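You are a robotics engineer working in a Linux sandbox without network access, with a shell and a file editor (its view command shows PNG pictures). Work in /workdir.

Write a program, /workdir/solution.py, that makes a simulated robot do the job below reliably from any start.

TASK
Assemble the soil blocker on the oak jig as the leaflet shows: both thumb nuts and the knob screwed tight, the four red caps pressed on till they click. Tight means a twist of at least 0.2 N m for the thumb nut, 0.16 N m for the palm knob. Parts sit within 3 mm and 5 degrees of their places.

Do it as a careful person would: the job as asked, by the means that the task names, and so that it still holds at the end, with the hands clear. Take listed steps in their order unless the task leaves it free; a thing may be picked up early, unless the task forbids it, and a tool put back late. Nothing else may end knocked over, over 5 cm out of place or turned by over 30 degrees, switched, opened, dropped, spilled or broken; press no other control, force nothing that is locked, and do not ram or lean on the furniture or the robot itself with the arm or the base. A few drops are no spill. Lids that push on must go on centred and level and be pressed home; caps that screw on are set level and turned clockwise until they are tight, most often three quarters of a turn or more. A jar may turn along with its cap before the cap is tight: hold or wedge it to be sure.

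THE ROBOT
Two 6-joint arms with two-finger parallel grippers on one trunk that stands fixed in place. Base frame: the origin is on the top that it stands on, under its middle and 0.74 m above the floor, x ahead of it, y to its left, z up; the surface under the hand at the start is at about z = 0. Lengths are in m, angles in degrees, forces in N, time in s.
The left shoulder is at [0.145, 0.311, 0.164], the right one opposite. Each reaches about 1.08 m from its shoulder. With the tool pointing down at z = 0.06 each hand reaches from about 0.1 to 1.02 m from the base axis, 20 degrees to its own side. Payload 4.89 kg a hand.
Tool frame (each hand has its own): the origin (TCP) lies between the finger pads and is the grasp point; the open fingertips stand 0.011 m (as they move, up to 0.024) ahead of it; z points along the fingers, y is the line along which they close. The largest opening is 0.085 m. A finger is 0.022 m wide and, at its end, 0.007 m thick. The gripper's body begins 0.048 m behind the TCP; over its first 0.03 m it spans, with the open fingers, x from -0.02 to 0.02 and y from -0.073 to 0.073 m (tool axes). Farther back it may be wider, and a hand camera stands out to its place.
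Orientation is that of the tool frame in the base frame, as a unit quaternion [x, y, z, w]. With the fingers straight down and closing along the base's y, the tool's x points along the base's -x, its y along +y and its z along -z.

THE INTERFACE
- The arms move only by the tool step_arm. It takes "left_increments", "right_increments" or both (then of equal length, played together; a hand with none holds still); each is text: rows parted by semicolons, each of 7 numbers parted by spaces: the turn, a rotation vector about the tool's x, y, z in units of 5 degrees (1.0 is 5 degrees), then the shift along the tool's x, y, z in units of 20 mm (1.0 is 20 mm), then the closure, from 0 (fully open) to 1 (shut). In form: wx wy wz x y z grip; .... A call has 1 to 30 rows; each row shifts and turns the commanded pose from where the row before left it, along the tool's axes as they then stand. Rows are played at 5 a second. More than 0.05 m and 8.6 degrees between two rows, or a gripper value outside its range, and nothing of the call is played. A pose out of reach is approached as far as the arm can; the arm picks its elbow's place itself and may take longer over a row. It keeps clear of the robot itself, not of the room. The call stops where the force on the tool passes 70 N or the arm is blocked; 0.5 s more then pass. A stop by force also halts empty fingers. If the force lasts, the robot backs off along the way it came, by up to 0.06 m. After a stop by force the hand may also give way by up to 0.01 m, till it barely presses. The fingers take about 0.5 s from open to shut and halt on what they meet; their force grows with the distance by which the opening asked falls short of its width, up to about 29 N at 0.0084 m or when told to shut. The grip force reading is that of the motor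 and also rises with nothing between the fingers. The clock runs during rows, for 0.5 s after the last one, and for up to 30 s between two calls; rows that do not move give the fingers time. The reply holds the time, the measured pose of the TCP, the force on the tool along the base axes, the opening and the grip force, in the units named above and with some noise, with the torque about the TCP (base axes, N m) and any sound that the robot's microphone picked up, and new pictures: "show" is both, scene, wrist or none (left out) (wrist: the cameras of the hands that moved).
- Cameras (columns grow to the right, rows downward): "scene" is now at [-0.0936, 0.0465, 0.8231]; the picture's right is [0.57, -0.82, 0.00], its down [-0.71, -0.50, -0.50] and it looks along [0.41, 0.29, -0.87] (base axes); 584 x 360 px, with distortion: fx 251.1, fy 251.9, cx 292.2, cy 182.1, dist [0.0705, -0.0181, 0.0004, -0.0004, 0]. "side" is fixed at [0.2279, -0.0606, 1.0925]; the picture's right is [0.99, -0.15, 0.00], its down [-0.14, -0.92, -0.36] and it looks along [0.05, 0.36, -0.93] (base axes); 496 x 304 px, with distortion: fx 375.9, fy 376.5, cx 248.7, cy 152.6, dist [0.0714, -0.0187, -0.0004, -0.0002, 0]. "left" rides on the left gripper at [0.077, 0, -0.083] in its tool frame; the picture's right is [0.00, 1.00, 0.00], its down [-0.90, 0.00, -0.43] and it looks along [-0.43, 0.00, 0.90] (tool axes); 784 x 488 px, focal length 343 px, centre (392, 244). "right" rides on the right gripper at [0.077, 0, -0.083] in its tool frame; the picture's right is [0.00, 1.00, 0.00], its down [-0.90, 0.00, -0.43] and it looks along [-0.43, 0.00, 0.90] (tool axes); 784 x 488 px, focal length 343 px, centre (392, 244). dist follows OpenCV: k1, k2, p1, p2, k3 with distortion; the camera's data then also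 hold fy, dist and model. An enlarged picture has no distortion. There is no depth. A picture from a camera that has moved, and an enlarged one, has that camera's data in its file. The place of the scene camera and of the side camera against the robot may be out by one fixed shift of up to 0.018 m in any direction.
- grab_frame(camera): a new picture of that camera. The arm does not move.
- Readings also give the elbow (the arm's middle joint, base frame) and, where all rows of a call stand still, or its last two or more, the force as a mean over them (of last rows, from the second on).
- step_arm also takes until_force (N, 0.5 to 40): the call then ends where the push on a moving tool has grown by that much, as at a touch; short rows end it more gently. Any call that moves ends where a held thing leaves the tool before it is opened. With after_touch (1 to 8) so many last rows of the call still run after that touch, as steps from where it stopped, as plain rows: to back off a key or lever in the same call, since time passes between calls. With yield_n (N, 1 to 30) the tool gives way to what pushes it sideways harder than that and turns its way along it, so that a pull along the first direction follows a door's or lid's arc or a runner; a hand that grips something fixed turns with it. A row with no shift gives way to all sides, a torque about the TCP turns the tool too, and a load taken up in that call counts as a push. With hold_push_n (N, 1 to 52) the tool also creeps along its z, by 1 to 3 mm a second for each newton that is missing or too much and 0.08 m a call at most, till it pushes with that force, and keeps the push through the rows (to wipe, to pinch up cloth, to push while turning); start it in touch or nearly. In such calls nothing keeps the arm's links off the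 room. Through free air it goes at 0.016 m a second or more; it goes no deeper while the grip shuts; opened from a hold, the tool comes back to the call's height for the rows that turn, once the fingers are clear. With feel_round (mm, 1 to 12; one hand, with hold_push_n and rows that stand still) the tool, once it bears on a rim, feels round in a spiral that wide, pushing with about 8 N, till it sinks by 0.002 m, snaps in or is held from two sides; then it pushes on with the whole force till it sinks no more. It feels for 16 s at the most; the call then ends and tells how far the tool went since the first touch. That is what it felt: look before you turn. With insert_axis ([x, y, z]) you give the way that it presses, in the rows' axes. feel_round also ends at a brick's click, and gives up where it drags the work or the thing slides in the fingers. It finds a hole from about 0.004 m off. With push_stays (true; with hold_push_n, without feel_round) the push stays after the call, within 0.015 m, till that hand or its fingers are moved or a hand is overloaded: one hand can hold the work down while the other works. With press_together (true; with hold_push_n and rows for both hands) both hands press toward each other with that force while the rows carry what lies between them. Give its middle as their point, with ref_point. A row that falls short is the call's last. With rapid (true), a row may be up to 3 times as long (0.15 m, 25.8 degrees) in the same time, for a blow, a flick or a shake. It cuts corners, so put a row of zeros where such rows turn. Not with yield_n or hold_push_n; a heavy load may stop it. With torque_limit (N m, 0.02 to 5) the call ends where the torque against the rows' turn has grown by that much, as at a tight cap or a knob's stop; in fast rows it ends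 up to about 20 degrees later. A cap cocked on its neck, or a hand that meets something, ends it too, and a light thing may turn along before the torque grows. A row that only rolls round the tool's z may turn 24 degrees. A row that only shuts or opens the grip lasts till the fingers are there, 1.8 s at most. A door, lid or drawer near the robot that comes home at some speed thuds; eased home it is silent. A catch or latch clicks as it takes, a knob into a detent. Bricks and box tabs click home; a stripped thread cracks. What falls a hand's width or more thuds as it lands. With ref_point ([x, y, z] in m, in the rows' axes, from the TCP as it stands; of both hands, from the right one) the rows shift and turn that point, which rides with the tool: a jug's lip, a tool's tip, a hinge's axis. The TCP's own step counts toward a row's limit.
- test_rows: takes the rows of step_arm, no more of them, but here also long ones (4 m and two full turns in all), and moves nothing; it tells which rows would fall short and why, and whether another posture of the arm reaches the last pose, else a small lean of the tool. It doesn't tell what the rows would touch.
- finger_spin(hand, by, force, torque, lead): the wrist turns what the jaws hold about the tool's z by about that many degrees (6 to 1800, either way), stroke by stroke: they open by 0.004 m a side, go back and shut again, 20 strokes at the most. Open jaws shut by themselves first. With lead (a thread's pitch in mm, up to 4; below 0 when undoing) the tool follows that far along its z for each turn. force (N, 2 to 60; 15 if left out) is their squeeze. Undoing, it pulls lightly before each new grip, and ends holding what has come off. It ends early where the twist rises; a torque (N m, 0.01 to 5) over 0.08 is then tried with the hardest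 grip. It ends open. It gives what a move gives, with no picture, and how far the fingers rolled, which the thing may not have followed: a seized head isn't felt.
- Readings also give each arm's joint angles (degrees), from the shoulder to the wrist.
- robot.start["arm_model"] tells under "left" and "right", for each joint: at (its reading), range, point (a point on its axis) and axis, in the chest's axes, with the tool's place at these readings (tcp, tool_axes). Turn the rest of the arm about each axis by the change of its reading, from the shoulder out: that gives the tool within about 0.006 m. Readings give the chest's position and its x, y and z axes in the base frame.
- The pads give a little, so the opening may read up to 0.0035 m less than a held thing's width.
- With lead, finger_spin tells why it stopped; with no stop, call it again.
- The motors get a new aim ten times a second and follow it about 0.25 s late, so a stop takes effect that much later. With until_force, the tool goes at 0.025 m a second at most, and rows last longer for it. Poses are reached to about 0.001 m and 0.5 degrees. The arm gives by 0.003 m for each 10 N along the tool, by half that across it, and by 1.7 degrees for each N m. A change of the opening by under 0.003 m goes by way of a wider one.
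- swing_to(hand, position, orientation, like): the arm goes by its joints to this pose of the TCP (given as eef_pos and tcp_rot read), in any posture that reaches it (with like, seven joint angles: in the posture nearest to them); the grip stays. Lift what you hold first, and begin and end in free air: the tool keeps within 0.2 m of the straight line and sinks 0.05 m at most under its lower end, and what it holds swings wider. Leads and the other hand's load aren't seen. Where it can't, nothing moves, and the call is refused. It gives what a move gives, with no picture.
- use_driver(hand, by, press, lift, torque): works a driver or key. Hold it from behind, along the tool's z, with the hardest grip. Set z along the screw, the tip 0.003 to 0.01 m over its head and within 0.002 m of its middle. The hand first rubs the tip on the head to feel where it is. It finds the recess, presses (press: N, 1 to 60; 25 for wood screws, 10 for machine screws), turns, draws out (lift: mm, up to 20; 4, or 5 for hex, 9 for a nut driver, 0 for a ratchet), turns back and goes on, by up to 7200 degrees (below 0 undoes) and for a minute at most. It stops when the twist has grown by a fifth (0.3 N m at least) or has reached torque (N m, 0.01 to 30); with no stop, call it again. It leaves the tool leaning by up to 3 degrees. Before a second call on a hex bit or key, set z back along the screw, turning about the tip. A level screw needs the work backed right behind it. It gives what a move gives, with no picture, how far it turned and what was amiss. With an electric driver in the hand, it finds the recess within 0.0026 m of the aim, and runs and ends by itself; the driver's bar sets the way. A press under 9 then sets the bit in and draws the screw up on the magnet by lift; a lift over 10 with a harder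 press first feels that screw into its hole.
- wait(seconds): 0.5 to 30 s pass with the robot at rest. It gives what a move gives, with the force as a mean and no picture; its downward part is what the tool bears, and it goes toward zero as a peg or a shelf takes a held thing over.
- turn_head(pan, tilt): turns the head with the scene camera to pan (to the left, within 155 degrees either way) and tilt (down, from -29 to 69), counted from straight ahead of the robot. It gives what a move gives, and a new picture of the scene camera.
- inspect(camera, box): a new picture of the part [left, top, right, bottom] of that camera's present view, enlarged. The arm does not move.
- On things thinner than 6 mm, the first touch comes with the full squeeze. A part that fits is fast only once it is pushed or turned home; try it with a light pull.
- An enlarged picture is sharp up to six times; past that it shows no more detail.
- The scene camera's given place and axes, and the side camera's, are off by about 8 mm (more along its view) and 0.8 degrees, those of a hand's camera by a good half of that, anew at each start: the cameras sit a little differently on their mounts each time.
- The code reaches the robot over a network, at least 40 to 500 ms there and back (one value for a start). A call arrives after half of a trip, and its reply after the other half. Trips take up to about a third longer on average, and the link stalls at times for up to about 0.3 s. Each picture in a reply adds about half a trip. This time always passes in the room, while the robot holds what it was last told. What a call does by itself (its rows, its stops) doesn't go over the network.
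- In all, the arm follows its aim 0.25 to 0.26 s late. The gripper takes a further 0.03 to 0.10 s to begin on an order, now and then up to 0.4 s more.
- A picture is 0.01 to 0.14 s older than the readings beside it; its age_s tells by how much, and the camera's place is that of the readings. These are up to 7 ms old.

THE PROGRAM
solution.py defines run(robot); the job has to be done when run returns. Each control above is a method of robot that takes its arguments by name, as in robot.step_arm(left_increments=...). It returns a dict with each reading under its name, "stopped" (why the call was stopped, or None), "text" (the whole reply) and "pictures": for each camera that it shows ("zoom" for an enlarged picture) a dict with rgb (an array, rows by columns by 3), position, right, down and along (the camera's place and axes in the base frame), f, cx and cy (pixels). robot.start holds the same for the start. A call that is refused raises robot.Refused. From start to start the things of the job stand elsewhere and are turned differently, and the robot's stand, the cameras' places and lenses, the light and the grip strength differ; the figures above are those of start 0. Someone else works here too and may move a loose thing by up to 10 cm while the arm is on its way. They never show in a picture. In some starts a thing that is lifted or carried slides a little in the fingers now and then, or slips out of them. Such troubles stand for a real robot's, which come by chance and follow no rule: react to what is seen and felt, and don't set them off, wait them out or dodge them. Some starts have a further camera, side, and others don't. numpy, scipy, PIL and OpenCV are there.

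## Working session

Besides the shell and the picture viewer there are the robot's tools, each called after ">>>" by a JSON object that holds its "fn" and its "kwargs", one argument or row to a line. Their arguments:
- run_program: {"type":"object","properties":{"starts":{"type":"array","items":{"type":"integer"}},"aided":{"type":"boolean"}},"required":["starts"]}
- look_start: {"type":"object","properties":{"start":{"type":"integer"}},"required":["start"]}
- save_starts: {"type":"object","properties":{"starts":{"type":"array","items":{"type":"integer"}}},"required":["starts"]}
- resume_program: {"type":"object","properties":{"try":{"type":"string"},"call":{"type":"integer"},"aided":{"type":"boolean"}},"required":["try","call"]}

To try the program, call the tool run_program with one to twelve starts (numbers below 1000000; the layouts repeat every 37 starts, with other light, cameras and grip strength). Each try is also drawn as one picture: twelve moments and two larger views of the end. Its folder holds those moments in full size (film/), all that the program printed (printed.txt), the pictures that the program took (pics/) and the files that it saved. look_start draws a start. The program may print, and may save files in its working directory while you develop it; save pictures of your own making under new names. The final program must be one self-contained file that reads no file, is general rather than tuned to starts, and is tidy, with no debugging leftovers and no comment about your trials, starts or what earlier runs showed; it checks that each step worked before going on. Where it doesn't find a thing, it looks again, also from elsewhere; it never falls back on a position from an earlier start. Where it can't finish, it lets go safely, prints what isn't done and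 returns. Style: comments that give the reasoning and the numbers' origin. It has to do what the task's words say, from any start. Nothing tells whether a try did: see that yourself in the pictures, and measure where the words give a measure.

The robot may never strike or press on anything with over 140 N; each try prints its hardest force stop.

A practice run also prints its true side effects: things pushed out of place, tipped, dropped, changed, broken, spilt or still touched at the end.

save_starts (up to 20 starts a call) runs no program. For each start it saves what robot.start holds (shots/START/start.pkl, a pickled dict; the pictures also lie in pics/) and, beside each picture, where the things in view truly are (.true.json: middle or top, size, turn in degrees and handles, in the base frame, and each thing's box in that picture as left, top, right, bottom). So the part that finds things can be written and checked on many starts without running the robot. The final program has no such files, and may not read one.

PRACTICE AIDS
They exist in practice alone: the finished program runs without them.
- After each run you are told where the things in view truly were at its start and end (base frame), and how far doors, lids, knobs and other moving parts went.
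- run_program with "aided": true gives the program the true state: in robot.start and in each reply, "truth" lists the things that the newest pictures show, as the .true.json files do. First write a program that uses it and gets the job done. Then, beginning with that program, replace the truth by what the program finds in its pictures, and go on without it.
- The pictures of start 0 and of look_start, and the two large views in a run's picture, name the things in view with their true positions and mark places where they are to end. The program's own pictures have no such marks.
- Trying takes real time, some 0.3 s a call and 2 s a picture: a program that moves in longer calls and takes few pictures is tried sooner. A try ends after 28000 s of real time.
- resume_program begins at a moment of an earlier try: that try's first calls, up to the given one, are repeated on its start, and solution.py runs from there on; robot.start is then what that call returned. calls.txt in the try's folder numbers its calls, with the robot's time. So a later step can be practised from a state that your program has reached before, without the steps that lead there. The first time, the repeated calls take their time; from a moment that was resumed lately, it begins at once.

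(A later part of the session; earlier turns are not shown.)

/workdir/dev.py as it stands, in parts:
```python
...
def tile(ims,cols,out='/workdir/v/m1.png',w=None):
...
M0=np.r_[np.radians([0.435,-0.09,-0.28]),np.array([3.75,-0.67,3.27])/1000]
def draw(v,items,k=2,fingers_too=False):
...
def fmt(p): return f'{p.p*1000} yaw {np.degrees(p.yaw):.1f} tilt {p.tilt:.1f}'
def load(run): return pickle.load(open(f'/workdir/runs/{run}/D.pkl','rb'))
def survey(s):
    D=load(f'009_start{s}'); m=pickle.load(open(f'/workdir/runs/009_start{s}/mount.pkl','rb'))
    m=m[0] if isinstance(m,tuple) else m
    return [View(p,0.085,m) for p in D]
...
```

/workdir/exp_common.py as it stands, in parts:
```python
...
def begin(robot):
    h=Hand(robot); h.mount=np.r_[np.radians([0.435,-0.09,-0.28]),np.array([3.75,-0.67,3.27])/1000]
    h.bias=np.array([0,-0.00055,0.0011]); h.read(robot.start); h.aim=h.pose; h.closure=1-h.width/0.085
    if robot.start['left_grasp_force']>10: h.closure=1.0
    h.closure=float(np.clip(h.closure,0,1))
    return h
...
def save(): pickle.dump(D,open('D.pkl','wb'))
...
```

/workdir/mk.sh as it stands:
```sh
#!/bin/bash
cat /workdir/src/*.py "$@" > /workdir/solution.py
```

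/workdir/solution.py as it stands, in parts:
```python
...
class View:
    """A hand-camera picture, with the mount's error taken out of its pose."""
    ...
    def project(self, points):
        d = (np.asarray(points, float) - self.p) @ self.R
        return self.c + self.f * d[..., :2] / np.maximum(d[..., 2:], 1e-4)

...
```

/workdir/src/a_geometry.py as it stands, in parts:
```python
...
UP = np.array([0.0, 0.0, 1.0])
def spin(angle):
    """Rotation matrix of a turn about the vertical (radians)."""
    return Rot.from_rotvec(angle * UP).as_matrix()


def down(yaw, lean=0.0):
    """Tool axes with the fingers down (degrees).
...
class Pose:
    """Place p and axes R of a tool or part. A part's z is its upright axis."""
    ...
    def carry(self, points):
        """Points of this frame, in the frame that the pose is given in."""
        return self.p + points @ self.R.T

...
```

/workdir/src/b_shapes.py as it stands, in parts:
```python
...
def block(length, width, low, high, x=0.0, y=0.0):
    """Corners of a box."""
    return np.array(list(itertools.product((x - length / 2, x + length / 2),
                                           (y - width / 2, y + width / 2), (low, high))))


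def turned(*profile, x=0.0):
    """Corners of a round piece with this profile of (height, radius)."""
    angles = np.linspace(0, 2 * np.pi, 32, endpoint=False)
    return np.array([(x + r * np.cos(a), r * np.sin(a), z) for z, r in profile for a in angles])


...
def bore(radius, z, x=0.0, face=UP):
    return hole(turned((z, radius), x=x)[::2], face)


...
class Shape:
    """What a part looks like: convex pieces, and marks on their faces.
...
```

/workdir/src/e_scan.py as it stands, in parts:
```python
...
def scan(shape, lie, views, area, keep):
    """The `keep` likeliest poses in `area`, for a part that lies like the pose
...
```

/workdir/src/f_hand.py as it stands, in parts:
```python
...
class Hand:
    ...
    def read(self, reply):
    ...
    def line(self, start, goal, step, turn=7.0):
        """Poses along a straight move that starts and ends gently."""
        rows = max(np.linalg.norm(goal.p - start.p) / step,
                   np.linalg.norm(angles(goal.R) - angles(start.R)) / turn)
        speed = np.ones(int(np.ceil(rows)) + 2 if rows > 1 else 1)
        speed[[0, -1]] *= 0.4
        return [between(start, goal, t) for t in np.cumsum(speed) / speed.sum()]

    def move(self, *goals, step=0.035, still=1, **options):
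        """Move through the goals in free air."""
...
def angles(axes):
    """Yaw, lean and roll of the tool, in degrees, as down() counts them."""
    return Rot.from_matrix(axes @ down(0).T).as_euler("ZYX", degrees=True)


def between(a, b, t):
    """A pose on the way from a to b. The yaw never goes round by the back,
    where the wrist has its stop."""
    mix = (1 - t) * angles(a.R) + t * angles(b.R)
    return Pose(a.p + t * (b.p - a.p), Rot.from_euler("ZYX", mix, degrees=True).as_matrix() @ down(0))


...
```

View /workdir/v/m1.png

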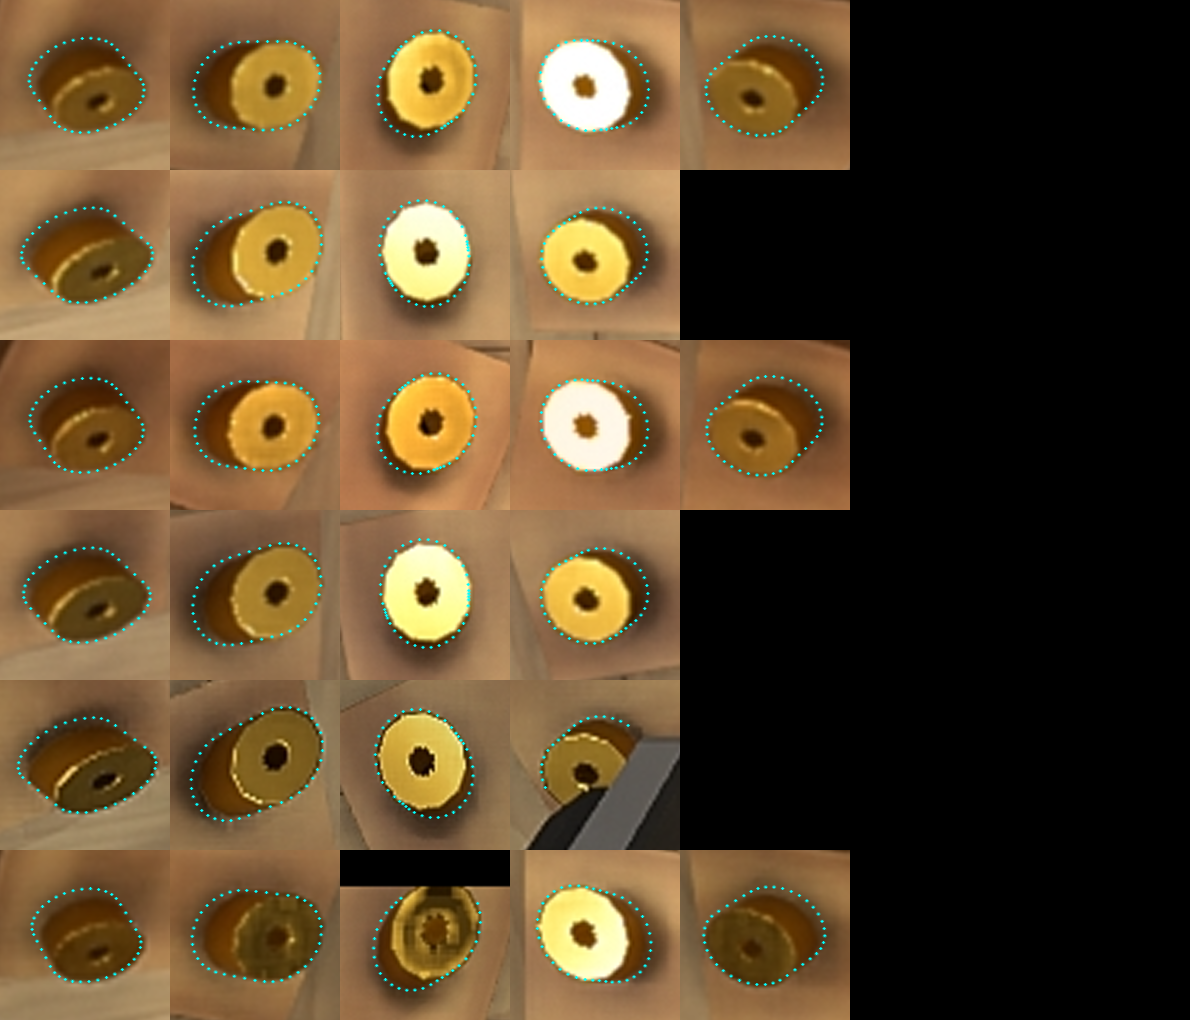

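```bash
cd /workdir; cat > t11.py <<'E'
from dev import *
BENCH=[(0.03,0.68),(-0.12,0.70)]
NUT = Shape("thumb nut", 14, 0, [turned((0.2, 12.7), (13.8, 12.7))], [bore(3.5,14),bore(3.5,0,face=-UP)],spacing=3)
PB1=Shape("press bar", 10, 180, [block(190, 24, 0, 10)], [bore(5, 10, x) for x in CELLS], bulk=[turned((10, 4), (22, 4))], tint=GREEN,spacing=8)
PB2=Shape("press bar", 10, 180, [block(190, 24, 0, 10)], [bore(5, 10, x) for x in CELLS], bulk=[turned((10, 4), (22, 4))], spacing=8)
for s in range(6):
    V=survey(s)
    for shape,z,n in [(NUT,.008,2),(PB1,.014,1),(PB2,.014,1)]:
        c=scan(shape,Pose([0,0,z]),V,BENCH,n+4)
        f=[fit(shape,p,V,(4,4,3,0,0,4)) for sc,p in c]
        print(f'{shape.name:10s}',' '.join(f'{sc:.2f}/{q:.2f}'+('|' if i==n-1 else '') for i,((sc,_),(p,q)) in enumerate(zip(c,f))),fmt(f[0][0]),f[n][0].p*1000)
D=load('015_start0')
ims=[]
for k,w in [('n_hover',.04),('n_at',.04),('n_grip',.025)]:
    v=View(D[k],w,M0); p,q=fit(NUT,Pose([0.159,0.2245,0.008]),[v],(4,4,3,1,1,0)); print(fmt(p),q); ims.append(draw(v,[(NUT,p)],1))
D=load('022_start0')
for k,w in [('p_hover',.036),('p_grip',.024)]:
  for sh in (PB1,PB2):
    v=View(D[k],w,M0); p,q=fit(sh,Pose([0.4135,0.4679,0.014],spin(np.radians(94.8))),[v],(4,4,3,1,1,1)); print(fmt(p),q)
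  ims.append(draw(v,[(sh,p)],1))
tile(ims,2)
E
python3 t11.py
```

```text
thumb nut  0.73/0.76 0.70/0.75| 0.44/0.41 0.44/0.42 0.39/0.36 0.39/0.29 [148.06 160.77   7.15] yaw 0.0 tilt 0.0 [344.36 582.82  10.19]
press bar  0.53/0.48| 0.42/0.41 0.40/0.41 0.39/0.42 0.37/0.33 [414.18 468.56  15.81] yaw 94.7 tilt 0.0 [416.2  443.19  15.47]
press bar  0.78/0.83| 0.67/0.94 0.66/0.76 0.65/0.72 0.49/0.69 [354.13 463.51  14.17] yaw 94.6 tilt 0.0 [414.1  468.05  13.85]
thumb nut  0.74/0.78 0.73/0.83| 0.43/0.39 0.42/0.43 0.38/0.34 0.37/0.31 [159.38 192.26   7.91] yaw 0.3 tilt 0.0 [366.29 624.21  10.62]
press bar  0.53/0.48| 0.42/0.42 0.39/0.43 0.38/0.36 0.37/0.33 [431.52 506.13  16.46] yaw 92.5 tilt 0.0 [432.43 482.46  16.05]
press bar  0.77/0.85| 0.71/0.92 0.66/0.74 0.66/0.78 0.52/0.67 [371.46 504.38  14.71] yaw 92.3 tilt 0.0 [431.41 506.88  14.5 ]
thumb nut  0.76/0.79 0.73/0.77| 0.42/0.40 0.40/0.41 0.37/0.33 0.35/0.34 [150.12 171.98   7.6 ] yaw 0.2 tilt 0.0 [382.45 634.62  11.14]
press bar  0.59/0.51| 0.47/0.69 0.41/0.42 0.41/0.39 0.41/0.37 [429.26 508.67  16.38] yaw 84.0 tilt 0.0 [369.63 515.18  15.81]
press bar  0.75/0.86| 0.67/0.93 0.65/0.79 0.63/0.75 0.49/0.65 [369.88 515.22  15.5 ] yaw 83.8 tilt 0.0 [429.37 508.84  15.04]
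thumb nut  0.72/0.76 0.72/0.82| 0.43/0.42 0.42/0.42 0.37/0.32 0.37/0.30 [139.46 203.68   7.95] yaw -0.2 tilt 0.0 [368.23 358.31  10.82]
press bar  0.57/0.52| 0.41/0.43 0.40/0.37 0.39/0.38 0.38/0.44 [424.8  480.48  16.54] yaw 91.7 tilt 0.0 [425.56 455.13  16.65]
press bar  0.77/0.86| 0.66/0.77 0.65/0.92 0.64/0.76 0.49/0.69 [365.06 478.22  15.08] yaw 91.6 tilt 0.0 [366.44 426.83  15.11]
thumb nut  0.75/0.82 0.71/0.83| 0.45/0.40 0.44/0.48 0.35/0.31 0.33/0.35 [120.1  139.23   7.96] yaw 0.0 tilt 0.0 [372.56 648.52  10.74]
press bar  0.51/0.51| 0.42/0.44 0.39/0.45 0.36/0.39 0.36/0.43 [451.86 539.01  15.51] yaw 99.4 tilt 0.0 [455.56 516.49  15.2 ]
press bar  0.72/0.86| 0.67/0.96 0.62/0.77 0.61/0.76 0.48/0.67 [392.33 530.09  14.78] yaw 99.5 tilt 0.0 [451.48 539.92  14.7 ]
thumb nut  0.71/0.78 0.65/0.75| 0.41/0.44 0.38/0.41 0.35/0.32 0.34/0.30 [116.93 200.75   8.82] yaw 0.0 tilt 0.0 [388.7  621.07  11.17]
press bar  0.54/0.48| 0.42/0.41 0.39/0.42 0.38/0.36 0.37/0.35 [434.69 494.83  16.4 ] yaw 83.7 tilt 0.0 [432.1  471.14  16.19]
press bar  0.75/0.86| 0.69/0.94 0.64/0.76 0.62/0.79 0.50/0.66 [375.29 502.01  15.27] yaw 83.5 tilt 0.0 [434.92 495.3   15.13]
[157.69 224.25   3.08] yaw 0.0 tilt 0.4 0.9672130942344666
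[157.98 224.16   4.01] yaw 0.0 tilt 0.4 0.9677419066429138
[156.95 224.64   3.78] yaw -0.0 tilt 0.4 0.9836065769195557
[413.66 467.1   14.15] yaw 94.5 tilt 0.5 0.6855308413505554
[413.53 467.57  14.09] yaw 94.5 tilt 0.1 0.9987538456916809
[413.75 467.39  14.6 ] yaw 94.6 tilt 0.2 0.7301589250564575
[413.66 467.48  14.33] yaw 94.5 tilt 0.1 0.9425508975982666
```

View /workdir/v/m1.png

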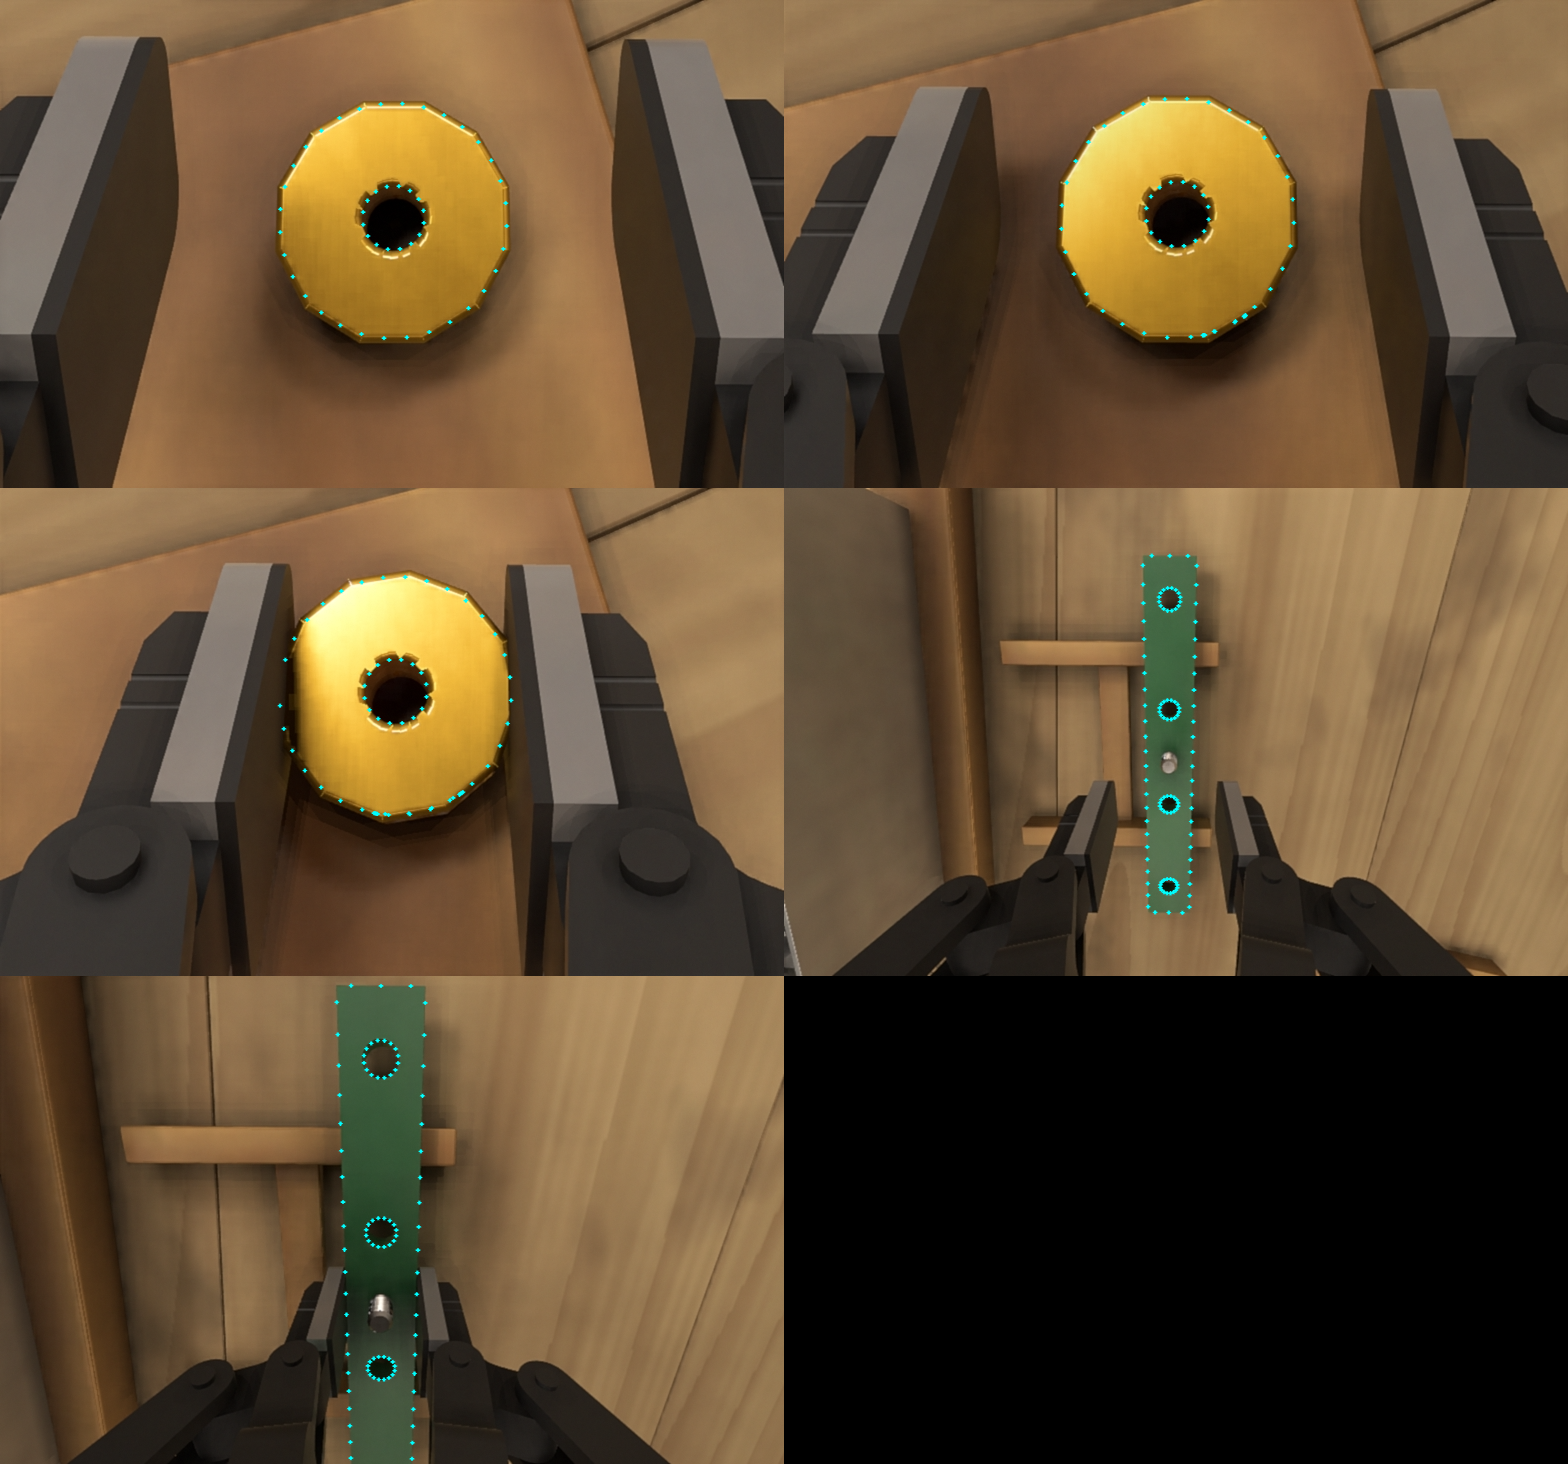

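```bash
cd /workdir; ls runs/015_start0 runs/015_start0/film; python3 - <<'E'
from dev import *
fs=sorted(glob.glob('runs/015_start0/film/*'))
print(cv2.imread(fs[0]).shape)
tile([cv2.imread(f)[...,::-1] for f in (fs[3],fs[6],fs[9],fs[-1])],2)
E
```

```text
runs/015_start0:
D.pkl
calls.txt
film
film.png
pics
printed.txt
solution.py

runs/015_start0/film:
00_317s.png
01_334s.png
02_334s.png
03_352s.png
04_371s.png
05_371s.png
06_392s.png
07_392s.png
08_413s.png
09_435s.png
10_435s.png
11_442s.png
(400, 640, 3)
```

View /workdir/v/m1.png

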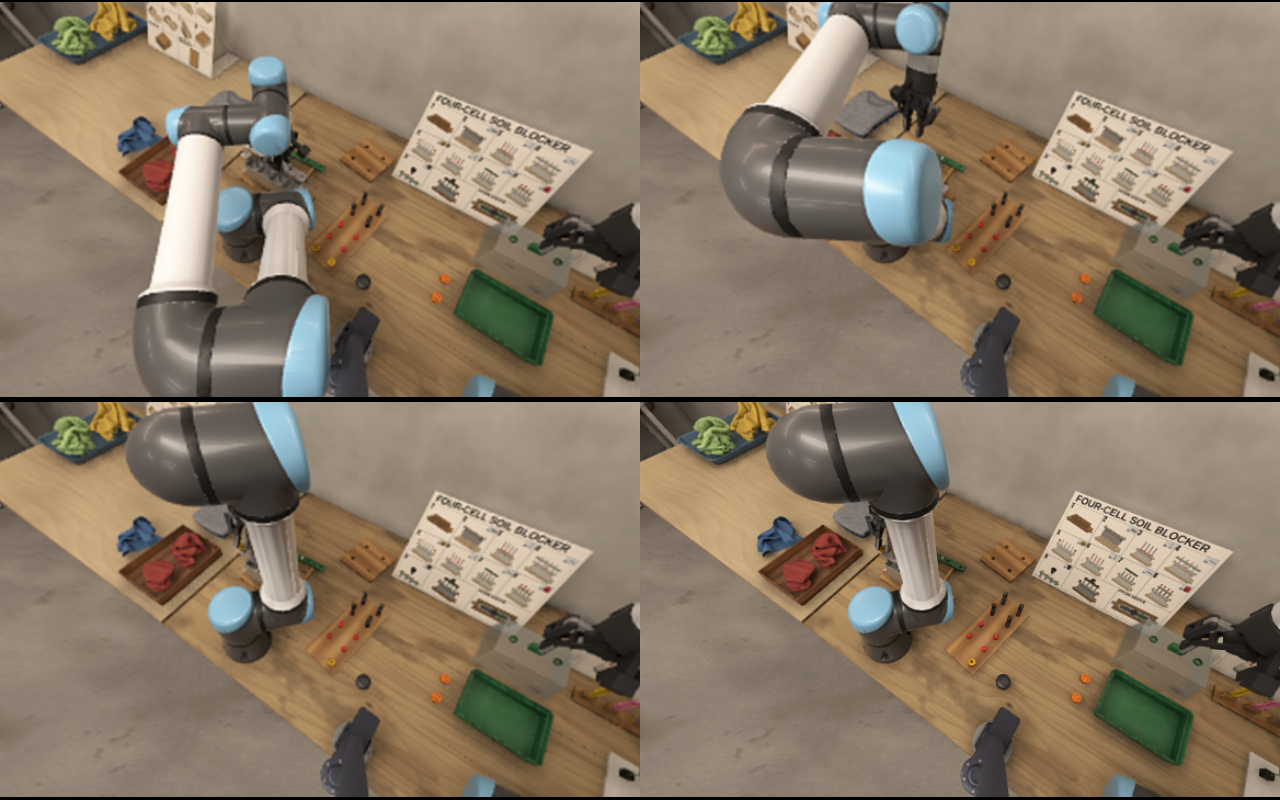

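```bash
cd /workdir; cat > e14.py <<'E'
def run(robot):
    h=begin(robot)
    h.move(Pose([0.39,0.36,0.40],down(90,60)),Pose([0.39,0.30,0.38],down(90,110)))
    for k in range(3):
        r=robot.grab_frame(camera='left'); D[k]=r['pictures']['left']; D[k]['r']=(r['right_eef_pos'],r['right_tcp_rot'],r['right_width'])
        if k==0: robot.step_arm(right_increments=';'.join(['0 0 0 0 0 0 0.7']*3))
        if k==1: robot.step_arm(right_increments=';'.join(['0 0 1.5 0 0 0 0.7']*12))
    save()
E
./mk.sh exp_common.py e14.py
```

```text
(no output)
```

>>> {"fn": "run_program", "kwargs": {
  "starts": [0],
  "aided": true
}}

```text
start 0: the program crashed; ended at 14 s after 3 calls; force stops 0; side effects: none; picture: runs/028_start0/film.png
truly, at the start (base frame, m): four-cell mould middle [0.494, 0.533, 0.053], turned -89.0 degrees; guide bar middle [0.354, 0.464, 0.019], turned -85.0 degrees; press bar middle [0.414, 0.468, 0.025], turned -85.0 degrees; ejector middle [0.529, 0.319, 0.077], turned -100.0 degrees; spring middle [0.328, 0.198, 0.041], turned 81.0 degrees; ejector middle [0.608, 0.305, 0.077], turned -100.0 degrees; spring middle [0.318, 0.135, 0.041], turned 81.0 degrees; ejector middle [0.515, 0.24, 0.077], turned -100.0 degrees; spring middle [0.384, 0.189, 0.041], turned 81.0 degrees; ejector middle [0.594, 0.226, 0.077], turned -100.0 degrees; spring middle [0.374, 0.126, 0.041], turned 81.0 degrees; push cap middle [0.215, 0.216, 0.016], turned 81.0 degrees; push cap middle [0.205, 0.152, 0.016], turned 81.0 degrees; push cap middle [0.271, 0.207, 0.016], turned 81.0 degrees; push cap middle [0.261, 0.143, 0.016], turned 81.0 degrees; thumb nut middle [0.159, 0.224, 0.015], turned 81.0 degrees
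truly, at the end (base frame, m): four-cell mould middle [0.494, 0.533, 0.053], turned -89.0 degrees; guide bar middle [0.354, 0.464, 0.019], turned -85.0 degrees; press bar middle [0.414, 0.468, 0.025], turned -85.0 degrees; ejector middle [0.529, 0.319, 0.077], turned -100.0 degrees; spring middle [0.328, 0.198, 0.041], turned 81.0 degrees; ejector middle [0.608, 0.305, 0.077], turned -100.0 degrees; spring middle [0.318, 0.135, 0.041], turned 81.0 degrees; ejector middle [0.515, 0.24, 0.077], turned -100.0 degrees; spring middle [0.384, 0.189, 0.041], turned 81.0 degrees; ejector middle [0.594, 0.226, 0.077], turned -100.0 degrees; spring middle [0.374, 0.126, 0.041], turned 81.0 degrees; push cap middle [0.215, 0.216, 0.016], turned 81.0 degrees; push cap middle [0.205, 0.152, 0.016], turned 81.0 degrees; push cap middle [0.271, 0.207, 0.016], turned 81.0 degrees; push cap middle [0.261, 0.143, 0.016], turned 81.0 degrees; thumb nut middle [0.159, 0.224, 0.015], turned 81.0 degrees
Traceback (most recent call last):
  File "solution.py", line 650, in run
    r=robot.grab_frame(camera='left'); D[k]=r['pictures']['left']; D[k]['r']=(r['right_eef_pos'],r['right_tcp_rot'],r['right_width'])
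                                                                              ~^^^^^^^^^^^^^^^^^
KeyError: 'right_eef_pos'
```

```bash
cd /workdir; python3 - <<'E'
s=open('src/f_hand.py').read()
s=s.replace('''    """Yaw, lean and roll of the tool, in degrees, as down() counts them."""
    return Rot.from_matrix(axes @ down(0).T).as_euler("ZYX", degrees=True)''','''    """Yaw, roll and lean of the tool, in degrees, as down() counts them."""
    return Rot.from_matrix(axes @ down(0).T).as_euler("ZXY", degrees=True)''').replace('Rot.from_euler("ZYX", mix','Rot.from_euler("ZXY", mix')
open('src/f_hand.py','w').write(s)
E
cat > e14.py <<'E'
def run(robot):
    h=begin(robot)
    h.move(Pose([0.39,0.36,0.40],down(90,60)),Pose([0.39,0.30,0.38],down(90,110)))
    for k,rows in enumerate([['0 0 0 0 0 0 0'],['0 0 0 0 0 0 0.7']*3,['0 0 1.5 0 0 0 0.7']*12,['0 0 0 0 0 0 0']*3,['0 0 0 0 0 0 0.9']*3]):
        r=robot.step_arm(right_increments=';'.join(rows))
        D[k]=robot.grab_frame(camera='left')['pictures']['left']; D[k]['r']=(r['right_eef_pos'],r['right_tcp_rot'],r['right_width'])
    save()
E
./mk.sh exp_common.py e14.py
```

```text
(no output)
```

>>> {"fn": "run_program", "kwargs": {
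  "starts": [0],
  "aided": true
}}

```text
start 0: the program ran to its end; ended at 18 s after 11 calls; force stops 0; side effects: none; picture: runs/029_start0/film.png
truly, at the start (base frame, m): four-cell mould middle [0.494, 0.533, 0.053], turned -89.0 degrees; guide bar middle [0.354, 0.464, 0.019], turned -85.0 degrees; press bar middle [0.414, 0.468, 0.025], turned -85.0 degrees; ejector middle [0.529, 0.319, 0.077], turned -100.0 degrees; spring middle [0.328, 0.198, 0.041], turned 81.0 degrees; ejector middle [0.608, 0.305, 0.077], turned -100.0 degrees; spring middle [0.318, 0.135, 0.041], turned 81.0 degrees; ejector middle [0.515, 0.24, 0.077], turned -100.0 degrees; spring middle [0.384, 0.189, 0.041], turned 81.0 degrees; ejector middle [0.594, 0.226, 0.077], turned -100.0 degrees; spring middle [0.374, 0.126, 0.041], turned 81.0 degrees; push cap middle [0.215, 0.216, 0.016], turned 81.0 degrees; push cap middle [0.205, 0.152, 0.016], turned 81.0 degrees; push cap middle [0.271, 0.207, 0.016], turned 81.0 degrees; push cap middle [0.261, 0.143, 0.016], turned 81.0 degrees; thumb nut middle [0.159, 0.224, 0.015], turned 81.0 degrees
truly, at the end (base frame, m): four-cell mould middle [0.494, 0.533, 0.053], turned -89.0 degrees; guide bar middle [0.354, 0.464, 0.019], turned -85.0 degrees; press bar middle [0.414, 0.468, 0.025], turned -85.0 degrees; ejector middle [0.529, 0.319, 0.077], turned -100.0 degrees; spring middle [0.328, 0.198, 0.041], turned 81.0 degrees; ejector middle [0.608, 0.305, 0.077], turned -100.0 degrees; spring middle [0.318, 0.135, 0.041], turned 81.0 degrees; ejector middle [0.515, 0.24, 0.077], turned -100.0 degrees; spring middle [0.384, 0.189, 0.041], turned 81.0 degrees; ejector middle [0.594, 0.226, 0.077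], turned -100.0 degrees; spring middle [0.374, 0.126, 0.041], turned 81.0 degrees; push cap middle [0.215, 0.216, 0.016], turned 81.0 degrees; push cap middle [0.205, 0.152, 0.016], turned 81.0 degrees; push cap middle [0.271, 0.207, 0.016], turned 81.0 degrees; push cap middle [0.261, 0.143, 0.016], turned 81.0 degrees; thumb nut middle [0.159, 0.224, 0.015], turned 81.0 degrees
```

```bash
cd /workdir; cat > t12.py <<'E'
from dev import *
D=load('029_start0'); ims=[]
for k in (1,2,3,4):
    v=View(D[k],0.085,M0); p,q,w=D[k]['r']; T=Pose(p,Rot.from_quat(q).as_matrix())
    a,b=np.meshgrid(np.arange(-130,130,0.4),np.arange(-200,40,0.4))
    P=np.dstack([a,0*a,b] if k==1 else [0*a,a,b])/1000
    px=v.project(T.carry(P)).astype(np.float32)
    im=cv2.remap(v.rgb,px[...,0],px[...,1],cv2.INTER_CUBIC); im=(255*(im/255.)**0.55).astype(np.uint8)
    for g in range(-120,130,20):
        cv2.line(im,(int((g+130)/.4),0),(int((g+130)/.4),8),(0,255,255),1); cv2.putText(im,str(g),(int((g+130)/.4)-10,20),0,.35,(0,255,255))
        for z in range(-180,40,20): cv2.circle(im,(int((g+130)/.4),int((z+200)/.4)),1,(0,255,255),-1)
    for g in range(-180,40,20): cv2.putText(im,str(g),(0,int((g+200)/.4)),0,.35,(0,255,255))
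    cv2.putText(im,f'w {w}',(500,580),0,.5,(255,255,0))
    ims.append(im)
tile(ims,2)
E
python3 t12.py
```

```text
(no output)
```

View /workdir/v/m1.png

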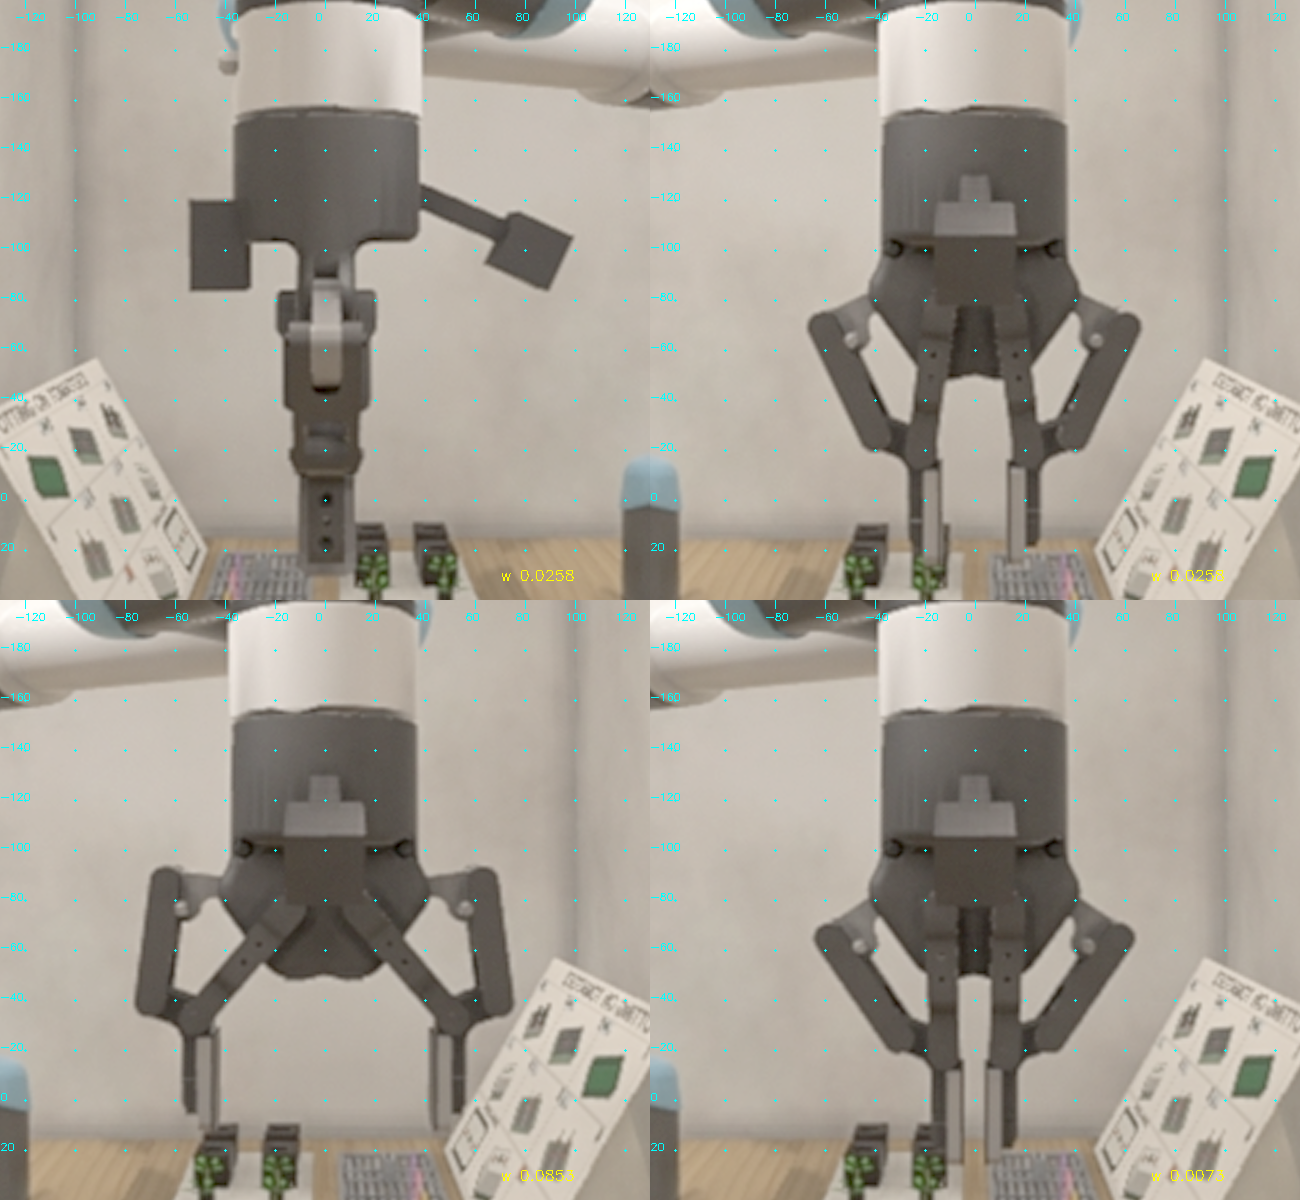

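```bash
cd /workdir; for r in 023 024 020 022; do echo "## $r"; cut -c1-210 runs/${r}_start0/printed.txt | head -34; done
```

```text
## 023
shut       [274.5  206.75  37.8 ] e [-0.57  0.88 -1.84] f [-0.2  0.6  0.4] m [ 0.01  0.   -0.01] w 0.0157 [13.5,  
       push cap [0.263, 0.547, 0.213] 81.0 0 [0.205, 0.221]
down       [267.3  546.15 221.2 ] e [0.94 0.77 0.03] f [ 0.3  0.5 -1.1] m [-0.01  0.02 -0.01] w 0.0157 [-46.0, heard: snap stopped in row 8 (left hand): the force on the tool changed by as much as was asked; th
[ 0.6   0.08 -8.61]
       push cap [0.264, 0.547, 0.199] 81.0 0 [0.191, 0.207]
-9.6 [ 0.6   0.08 -8.71] [-0.2  1.2 -0.8] []
-10.6 [ 0.6   0.08 -8.71] [ 0.1 -1.   3.5] []
-11.6 [ 0.4   0.58 -8.71] [-0.5 -2.   7. ] []
-12.6 [ 0.6   0.48 -8.81] [-1.9 -2.7  9.7] []
-13.6 [ 0.9   0.38 -8.81] [-1.3 -1.9 12.7] []
-14.6 [ 1.    0.28 -9.11] [-2.3 -1.9 15.4] []
-15.5 [ 1.1   1.18 -9.31] [-2.3 -2.8 17.4] []
-16.5 [ 1.4   0.88 -9.61] [-3.5 -2.3 17.7] []
-17.5 [  1.6    0.68 -11.01] [-3.  -2.1 17.9] []
-18.5 [  1.5    0.58 -12.01] [-1.6 -0.7 17.6] []
-19.5 [  1.5    0.58 -12.01] [-1.7 -1.6 17.7] []
-20.5 [  1.6    0.58 -12.21] [-2.  -0.5 20.4] []
-21.4 [  1.7    0.58 -12.21] [-1.7 -2.  23.5] []
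-22.4 [  1.8    0.58 -12.31] [-2.9 -1.8 26.7] []
       press bar [0.264, 0.469, 0.191] -91.0 0 [0.18, 0.202]
       push cap [0.265, 0.547, 0.199] 78.0 0 [0.191, 0.206]
       push cap [0.264, 0.547, 0.199] 78.0 0 [0.191, 0.206]
shut       [218.2  215.95  38.1 ] e [-0.31  1.35  1.4 ] f [-0.8 -0.5  0.6] m [ 0.02  0.02 -0.01] w 0.0157 [14.1,  
       push cap [0.264, 0.495, 0.212] 81.0 1 [0.205, 0.22]
       push cap [0.264, 0.547, 0.199] 78.0 0 [0.191, 0.206]
down       [266.8  495.35 221.4 ] e [ 0.7   0.97 -0.04] f [ 0.1  0.  -1. ] m [ 0.03 -0.02 -0.04] w 0.0157 [-38.7, heard: snap stopped in row 8 (left hand): the force on the tool changed by as much as was asked;
[ 0.19  0.53 -8.41]
       push cap [0.264, 0.496, 0.199] 81.0 1 [0.191, 0.207]
       push cap [0.264, 0.547, 0.199] 78.0 0 [0.191, 0.206]
-9.4 [ 0.69 -0.67 -8.71] [-0.1  0.8  1.9] []
-10.3 [ 0.39  0.33 -8.31] [-0.2  0.   3.6] []
-11.3 [ 0.59  0.23 -8.41] [-1.1 -0.1  6.9] []
-12.3 [ 0.49  0.83 -8.31] [-0.9 -1.7  9.6] []
-13.3 [ 0.39  0.13 -8.51] [-0.9 -1.4 12.5] []
## 024
shut       [149.9   52.55  51.6 ] e [ 0.02 -0.65  0.69] f [ 0.5  0.  -0.7] m [-0.03 -0.01  0.02] w 0.0415 [43.3,  
down       [265.9  470.45 249.1 ] e [-0.37  0.01 -0.  ] f [ 0.9  0.6 -0.3] m [-0.02 -0.04  0.03] w 0.0415 [-41.2, stopped in row 8 (left hand): the force on the tool changed by as much as was asked; the command
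[ 0.15  0.19 -4.27]
s0 0.04    [265.   466.45 249.1 ] e [ 0.13 -0.31  0.26] f [-0.3  0.3  3.3] m [0.01 0.02 0.04] w 0.0415 [-21.5, 
s5 0.03    [264.6  466.45 247.4 ] e [-0.3  -0.25 -0.07] f [ 0.3 -0.2  2.6] m [-0.01  0.02  0.03] w 0.0418 [-21.8, 
s8 0.08    [264.7  466.65 246.9 ] e [-0.24 -0.14  0.32] f [0.8 0.3 2.7] m [0.02 0.01 0.08] w 0.0418 [-21.6, 
s10 0.02   [265.4  466.15 245.9 ] e [ 0.44 -0.62 -0.11] f [-1.3 -0.1  3.4] m [-0.01  0.03  0.02] w 0.0418 [-21.4, 
s15 0.01   [264.9  466.35 244.5 ] e [ 0.01 -0.4  -0.14] f [ 0.3 -1.4  0.2] m [ 0.   -0.01  0.01] w 0.0418 [-21.7, 
s20 0.03   [264.8  466.35 242.9 ] e [-0.11 -0.39 -0.37] f [ 1.  -0.5 -0.4] m [-0.01 -0.04  0.03] w 0.0419 [-21.5, 
s25 -0.01  [265.   466.55 242.2 ] e [ 0.09 -0.14  0.29] f [ 0.5 -1.1  0.1] m [ 0.03  0.01 -0.01] w 0.0413 [-21.6, 
s26 0.23   [264.7  466.45 241.3 ] e [-0.18 -0.3  -0.37] f [-0.6  0.4  2. ] m [-0.02 -0.01  0.23] w 0.0413 [-21.6, 
s27 -0.02  [267.1  468.95 241.8 ] e [ 0.67 -0.6   0.2 ] f [ 0.   0.3 -0.2] m [-0.04  0.01 -0.02] w 0.0416 [-35.5, stopped in row 4 (left hand): the torque grew by the amount asked; the commanded pose is now the
time: 1511.7
left_eef_pos: [0.2671, 0.4695, 0.2407]
left_tcp_rot: [-0.031, 0.976, -0.007, -0.217]
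left_contact_force: [0.0, 0.3, -0.2]
left_moment: [-0.04, 0.01, -0.02]
left_width: 0.0416
left_grasp_force: 29.0
left_joint angles: [-35.5, -27.8, 0.0, 124.1, 74.7, 102.9, -29.3]
left_elbow: [-0.0974, 0.2984, 0.538]
right_eef_pos: [0.3161, -0.242, 0.3212]
right_tcp_rot: [0.0, 1.0, 0.0, 0.0]
right_contact_force: [-0.1, 0.1, 0.1]
right_moment: [-0.03, -0.01, 0.01]
right_width: 0.0854
right_grasp_force
[-0.1   0.01 -0.02] [  1.45  -1.21 -11.57]
       press bar [0.263, 0.469, 0.191] -89.0 0 [0.18, 0.202]
## 020
s0 -0.04   [273.2  587.05 147.7 ] e [0.76 0.38 0.18] f [-0.1  2.1  0.2] m [ 0.01  0.04 -0.06] w 0.024 [-38.5, 
       thumb nut [0.264, 0.59, 0.128] 102.0 0 [0.121, 0.135]
s8 -0.02   [272.2  586.65 146.8 ] e [-0.13 -0.    0.01] f [ 0.  -1.5 -0.3] m [-0.05  0.05 -0.01] w 0.0257 [-38.6, 
s16 0.01   [272.7  586.65 146.7 ] e [ 0.29 -0.    0.64] f [-1.6 -0.7  4.6] m [0.03 0.05 0.02] w 0.024 [-38.6, 
       thumb nut [0.263, 0.589, 0.127] -35.0 0 [0.119, 0.134]
s24 -0.03  [272.   586.55 145.  ] e [-0.38 -0.1  -0.4 ] f [ 1.4 -0.8  0.1] m [ 0.    0.   -0.03] w 0.0261 [-38.5, 
s32 -0.06  [272.5  587.05 144.  ] e [ 0.08  0.38 -0.67] f [-0.7 -0.4 -0.2] m [ 0.04  0.01 -0.05] w 0.025 [-38.6, 
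       thumb nut [0.263, 0.59, 0.125] -158.0 0 [0.118, 0.132]
s40 0.03   [272.2  587.05 144.4 ] e [-0.14  0.39  0.47] f [0.1 0.  0.3] m [-0.03  0.03  0.03] w 0.0254 [-38.7, 
s48 -0.05  [272.4  587.15 143.  ] e [ 0.04  0.5  -0.2 ] f [-1.  -0.7  0.5] m [-0.02 -0.01 -0.04] w 0.0259 [-38.7, 
       thumb nut [0.263, 0.59, 0.124] 25.0 0 [0.117, 0.131]
s56 0.04   [272.   587.35 142.2 ] e [-0.39  0.72 -0.27] f [-1.  -1.4  1.2] m [ 0.02 -0.09  0.05] w 0.0237 [-38.7, 
s64 -0.04  [272.7  587.25 142.2 ] e [0.31 0.56 0.39] f [-0.5  0.1  0. ] m [ 0.   -0.01 -0.04] w 0.0259 [-38.6, 
       thumb nut [0.262, 0.59, 0.122] -103.0 0 [0.115, 0.129]
s69 0.15   [273.   587.15 141.1 ] e [ 0.57  0.46 -0.27] f [ 0.2 -2.1  0. ] m [ 0.12 -0.12  0.17] w 0.0248 [-38.7, 
s70 0.21   [271.5  587.15 141.5 ] e [-0.95  0.5   0.2 ] f [ 0.3  6.3 -0.2] m [0.06 0.09 0.16] w 0.0247 [-38.8, 
s71 0.38   [272.1  587.15 140.7 ] e [-0.29  0.5  -0.45] f [-0.7  3.7 -0.5] m [0.06 0.03 0.35] w 0.0245 [-38.8, 
       thumb nut [0.265, 0.589, 0.122] 105.0 0 [0.115, 0.129]
time: 805.7
left_eef_pos: [0.2721, 0.5876, 0.1396]
left_tcp_rot: [0.092, 0.919, 0.038, -0.382]
left_contact_force: [-0.6, 3.7, 1.5]
left_mean force: [-0.54, 3.65, 0.24]
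left_moment: [-0.05, 0.04, 0.25]
left_width: 0.0245
left_grasp_force: 29.0
left_joint angles: [-38.8, -3.5, 0.0, 128.3, 92.0, 123.1, -40.3]
left_elbow: [0.043, 0
## 022
shut       [388.4  188.75  70.8 ] e [ 0.21 -0.83  1.7 ] f [ 1.  -0.1  0.5] m [-0.02  0.03  0.01] w 0.0144 [12.3,  
down       [268.8  545.45 177.6 ] e [-0.89 -0.58 -0.09] f [ 0.1 -0.3  1.2] m [-0.03 -0.04 -0.01] w 0.0144 [-45.5, stopped in row 20 (left hand): the force on the tool changed by as much as was asked; the comman
[ 0.17 -0.72  0.11]
       spring [0.264, 0.546, 0.148] 80.0 0 [0.115, 0.18]
shut       [332.9  198.35  70.7 ] e [ 0.11 -0.01 -0.26] f [0.7 1.4 0.3] m [ 0.02  0.01 -0.02] w 0.0143 [12.6,  
down       [268.5  494.05 177.5 ] e [ 0.02 -0.81  0.02] f [0.5 1.  0.5] m [ 0.04 -0.01  0.03] w 0.0143 [-38.3, stopped in row 20 (left hand): the force on the tool changed by as much as was asked; the commanded
[ 0.41 -0.87  0.01]
       spring [0.263, 0.494, 0.148] 80.0 0 [0.115, 0.18]
       spring [0.264, 0.546, 0.148] 80.0 0 [0.115, 0.18]
shut       [378.5  125.65  70.7 ] e [-0.61 -1.1   0.04] f [ 0.2 -0.5  0. ] m [-0.02 -0.02  0.  ] w 0.0146 [19.8,  
down       [266.5  443.45 176.5 ] e [-1.01 -1.44 -0.02] f [-0.2  0.1 -0.1] m [-0.02 -0.02  0.  ] w 0.0146 [-30.1, stopped in row 20 (left hand): the force on the tool changed by as much as was asked; the comman
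[-1.06 -0.23 -0.99]
       spring [0.263, 0.494, 0.148] 80.0 0 [0.115, 0.18]
       spring [0.264, 0.546, 0.148] 80.0 0 [0.115, 0.18]
       spring [0.263, 0.444, 0.148] 78.0 0 [0.115, 0.18]
shut       [322.7  134.95  70.5 ] e [-0.46 -1.32 -0.4 ] f [0.2 0.3 1.1] m [0.04 0.04 0.02] w 0.0144 [21.0,  
down       [267.   391.75 177.5 ] e [-0.41 -1.58  0.11] f [-0.6 -1.   0.9] m [-0.03  0.   -0.02] w 0.0144 [-20.2, stopped in row 20 (left hand): the force on the tool changed by as much as was asked; the comman
[-0.02 -0.68  0.01]
       spring [0.263, 0.494, 0.148] 80.0 0 [0.115, 0.18]
       spring [0.262, 0.393, 0.148] 80.0 0 [0.115, 0.18]
       spring [0.264, 0.546, 0.148] 80.0 0 [0.115, 0.18]
       spring [0.263, 0.444, 0.148] 78.0 0 [0.115, 0.18]
shut       [413.9  464.85  38.4 ] e [-0.63 -0.59  0.18] f [-0.1  0.1 -0.4] m [0.   0.03 0.01] w 0.0239 [-22.8, 
over       [264.3  465.85 230.9 ] e [-0.24 -1.18 -0.01] f [-0.7  0.3 -0.8] m [ 0.04 -0.01 -0.02] w 0.0239 [-42.4, 
       press bar [0.264, 0.469, 0.218] -91.0 0 [0.206, 0.229]
down       [263.9  465.25 204.3 ] e [-0.66 -1.77  0.01] f [-0.3  0.   0.4] m [0.09 0.04 0.03] w 0.0239 [-42.3, stopped in row 11 (left hand): the force on the tool changed by as much as was asked; the commanded
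[ 0.53 -1.07 -0.59]
       press bar [0.264, 0.469, 0.191] -91.0 0 [0.18, 0.202]
       press bar [0.264, 0.469, 0.191] -90.0 0 [0.18, 0.202]
       spring [0.263, 0.494, 0.148] 80.0 0 [0.115, 0.18]
       spring [0.262, 0.393, 0.148] 80.0 0 [0.115, 0.18]
       spring [0.263, 0.546, 0.148] 80.0 0 [0.115, 0.18]
       spring [0.263, 0.444, 0.148] 78.0 0 [0.115, 0.18]
```

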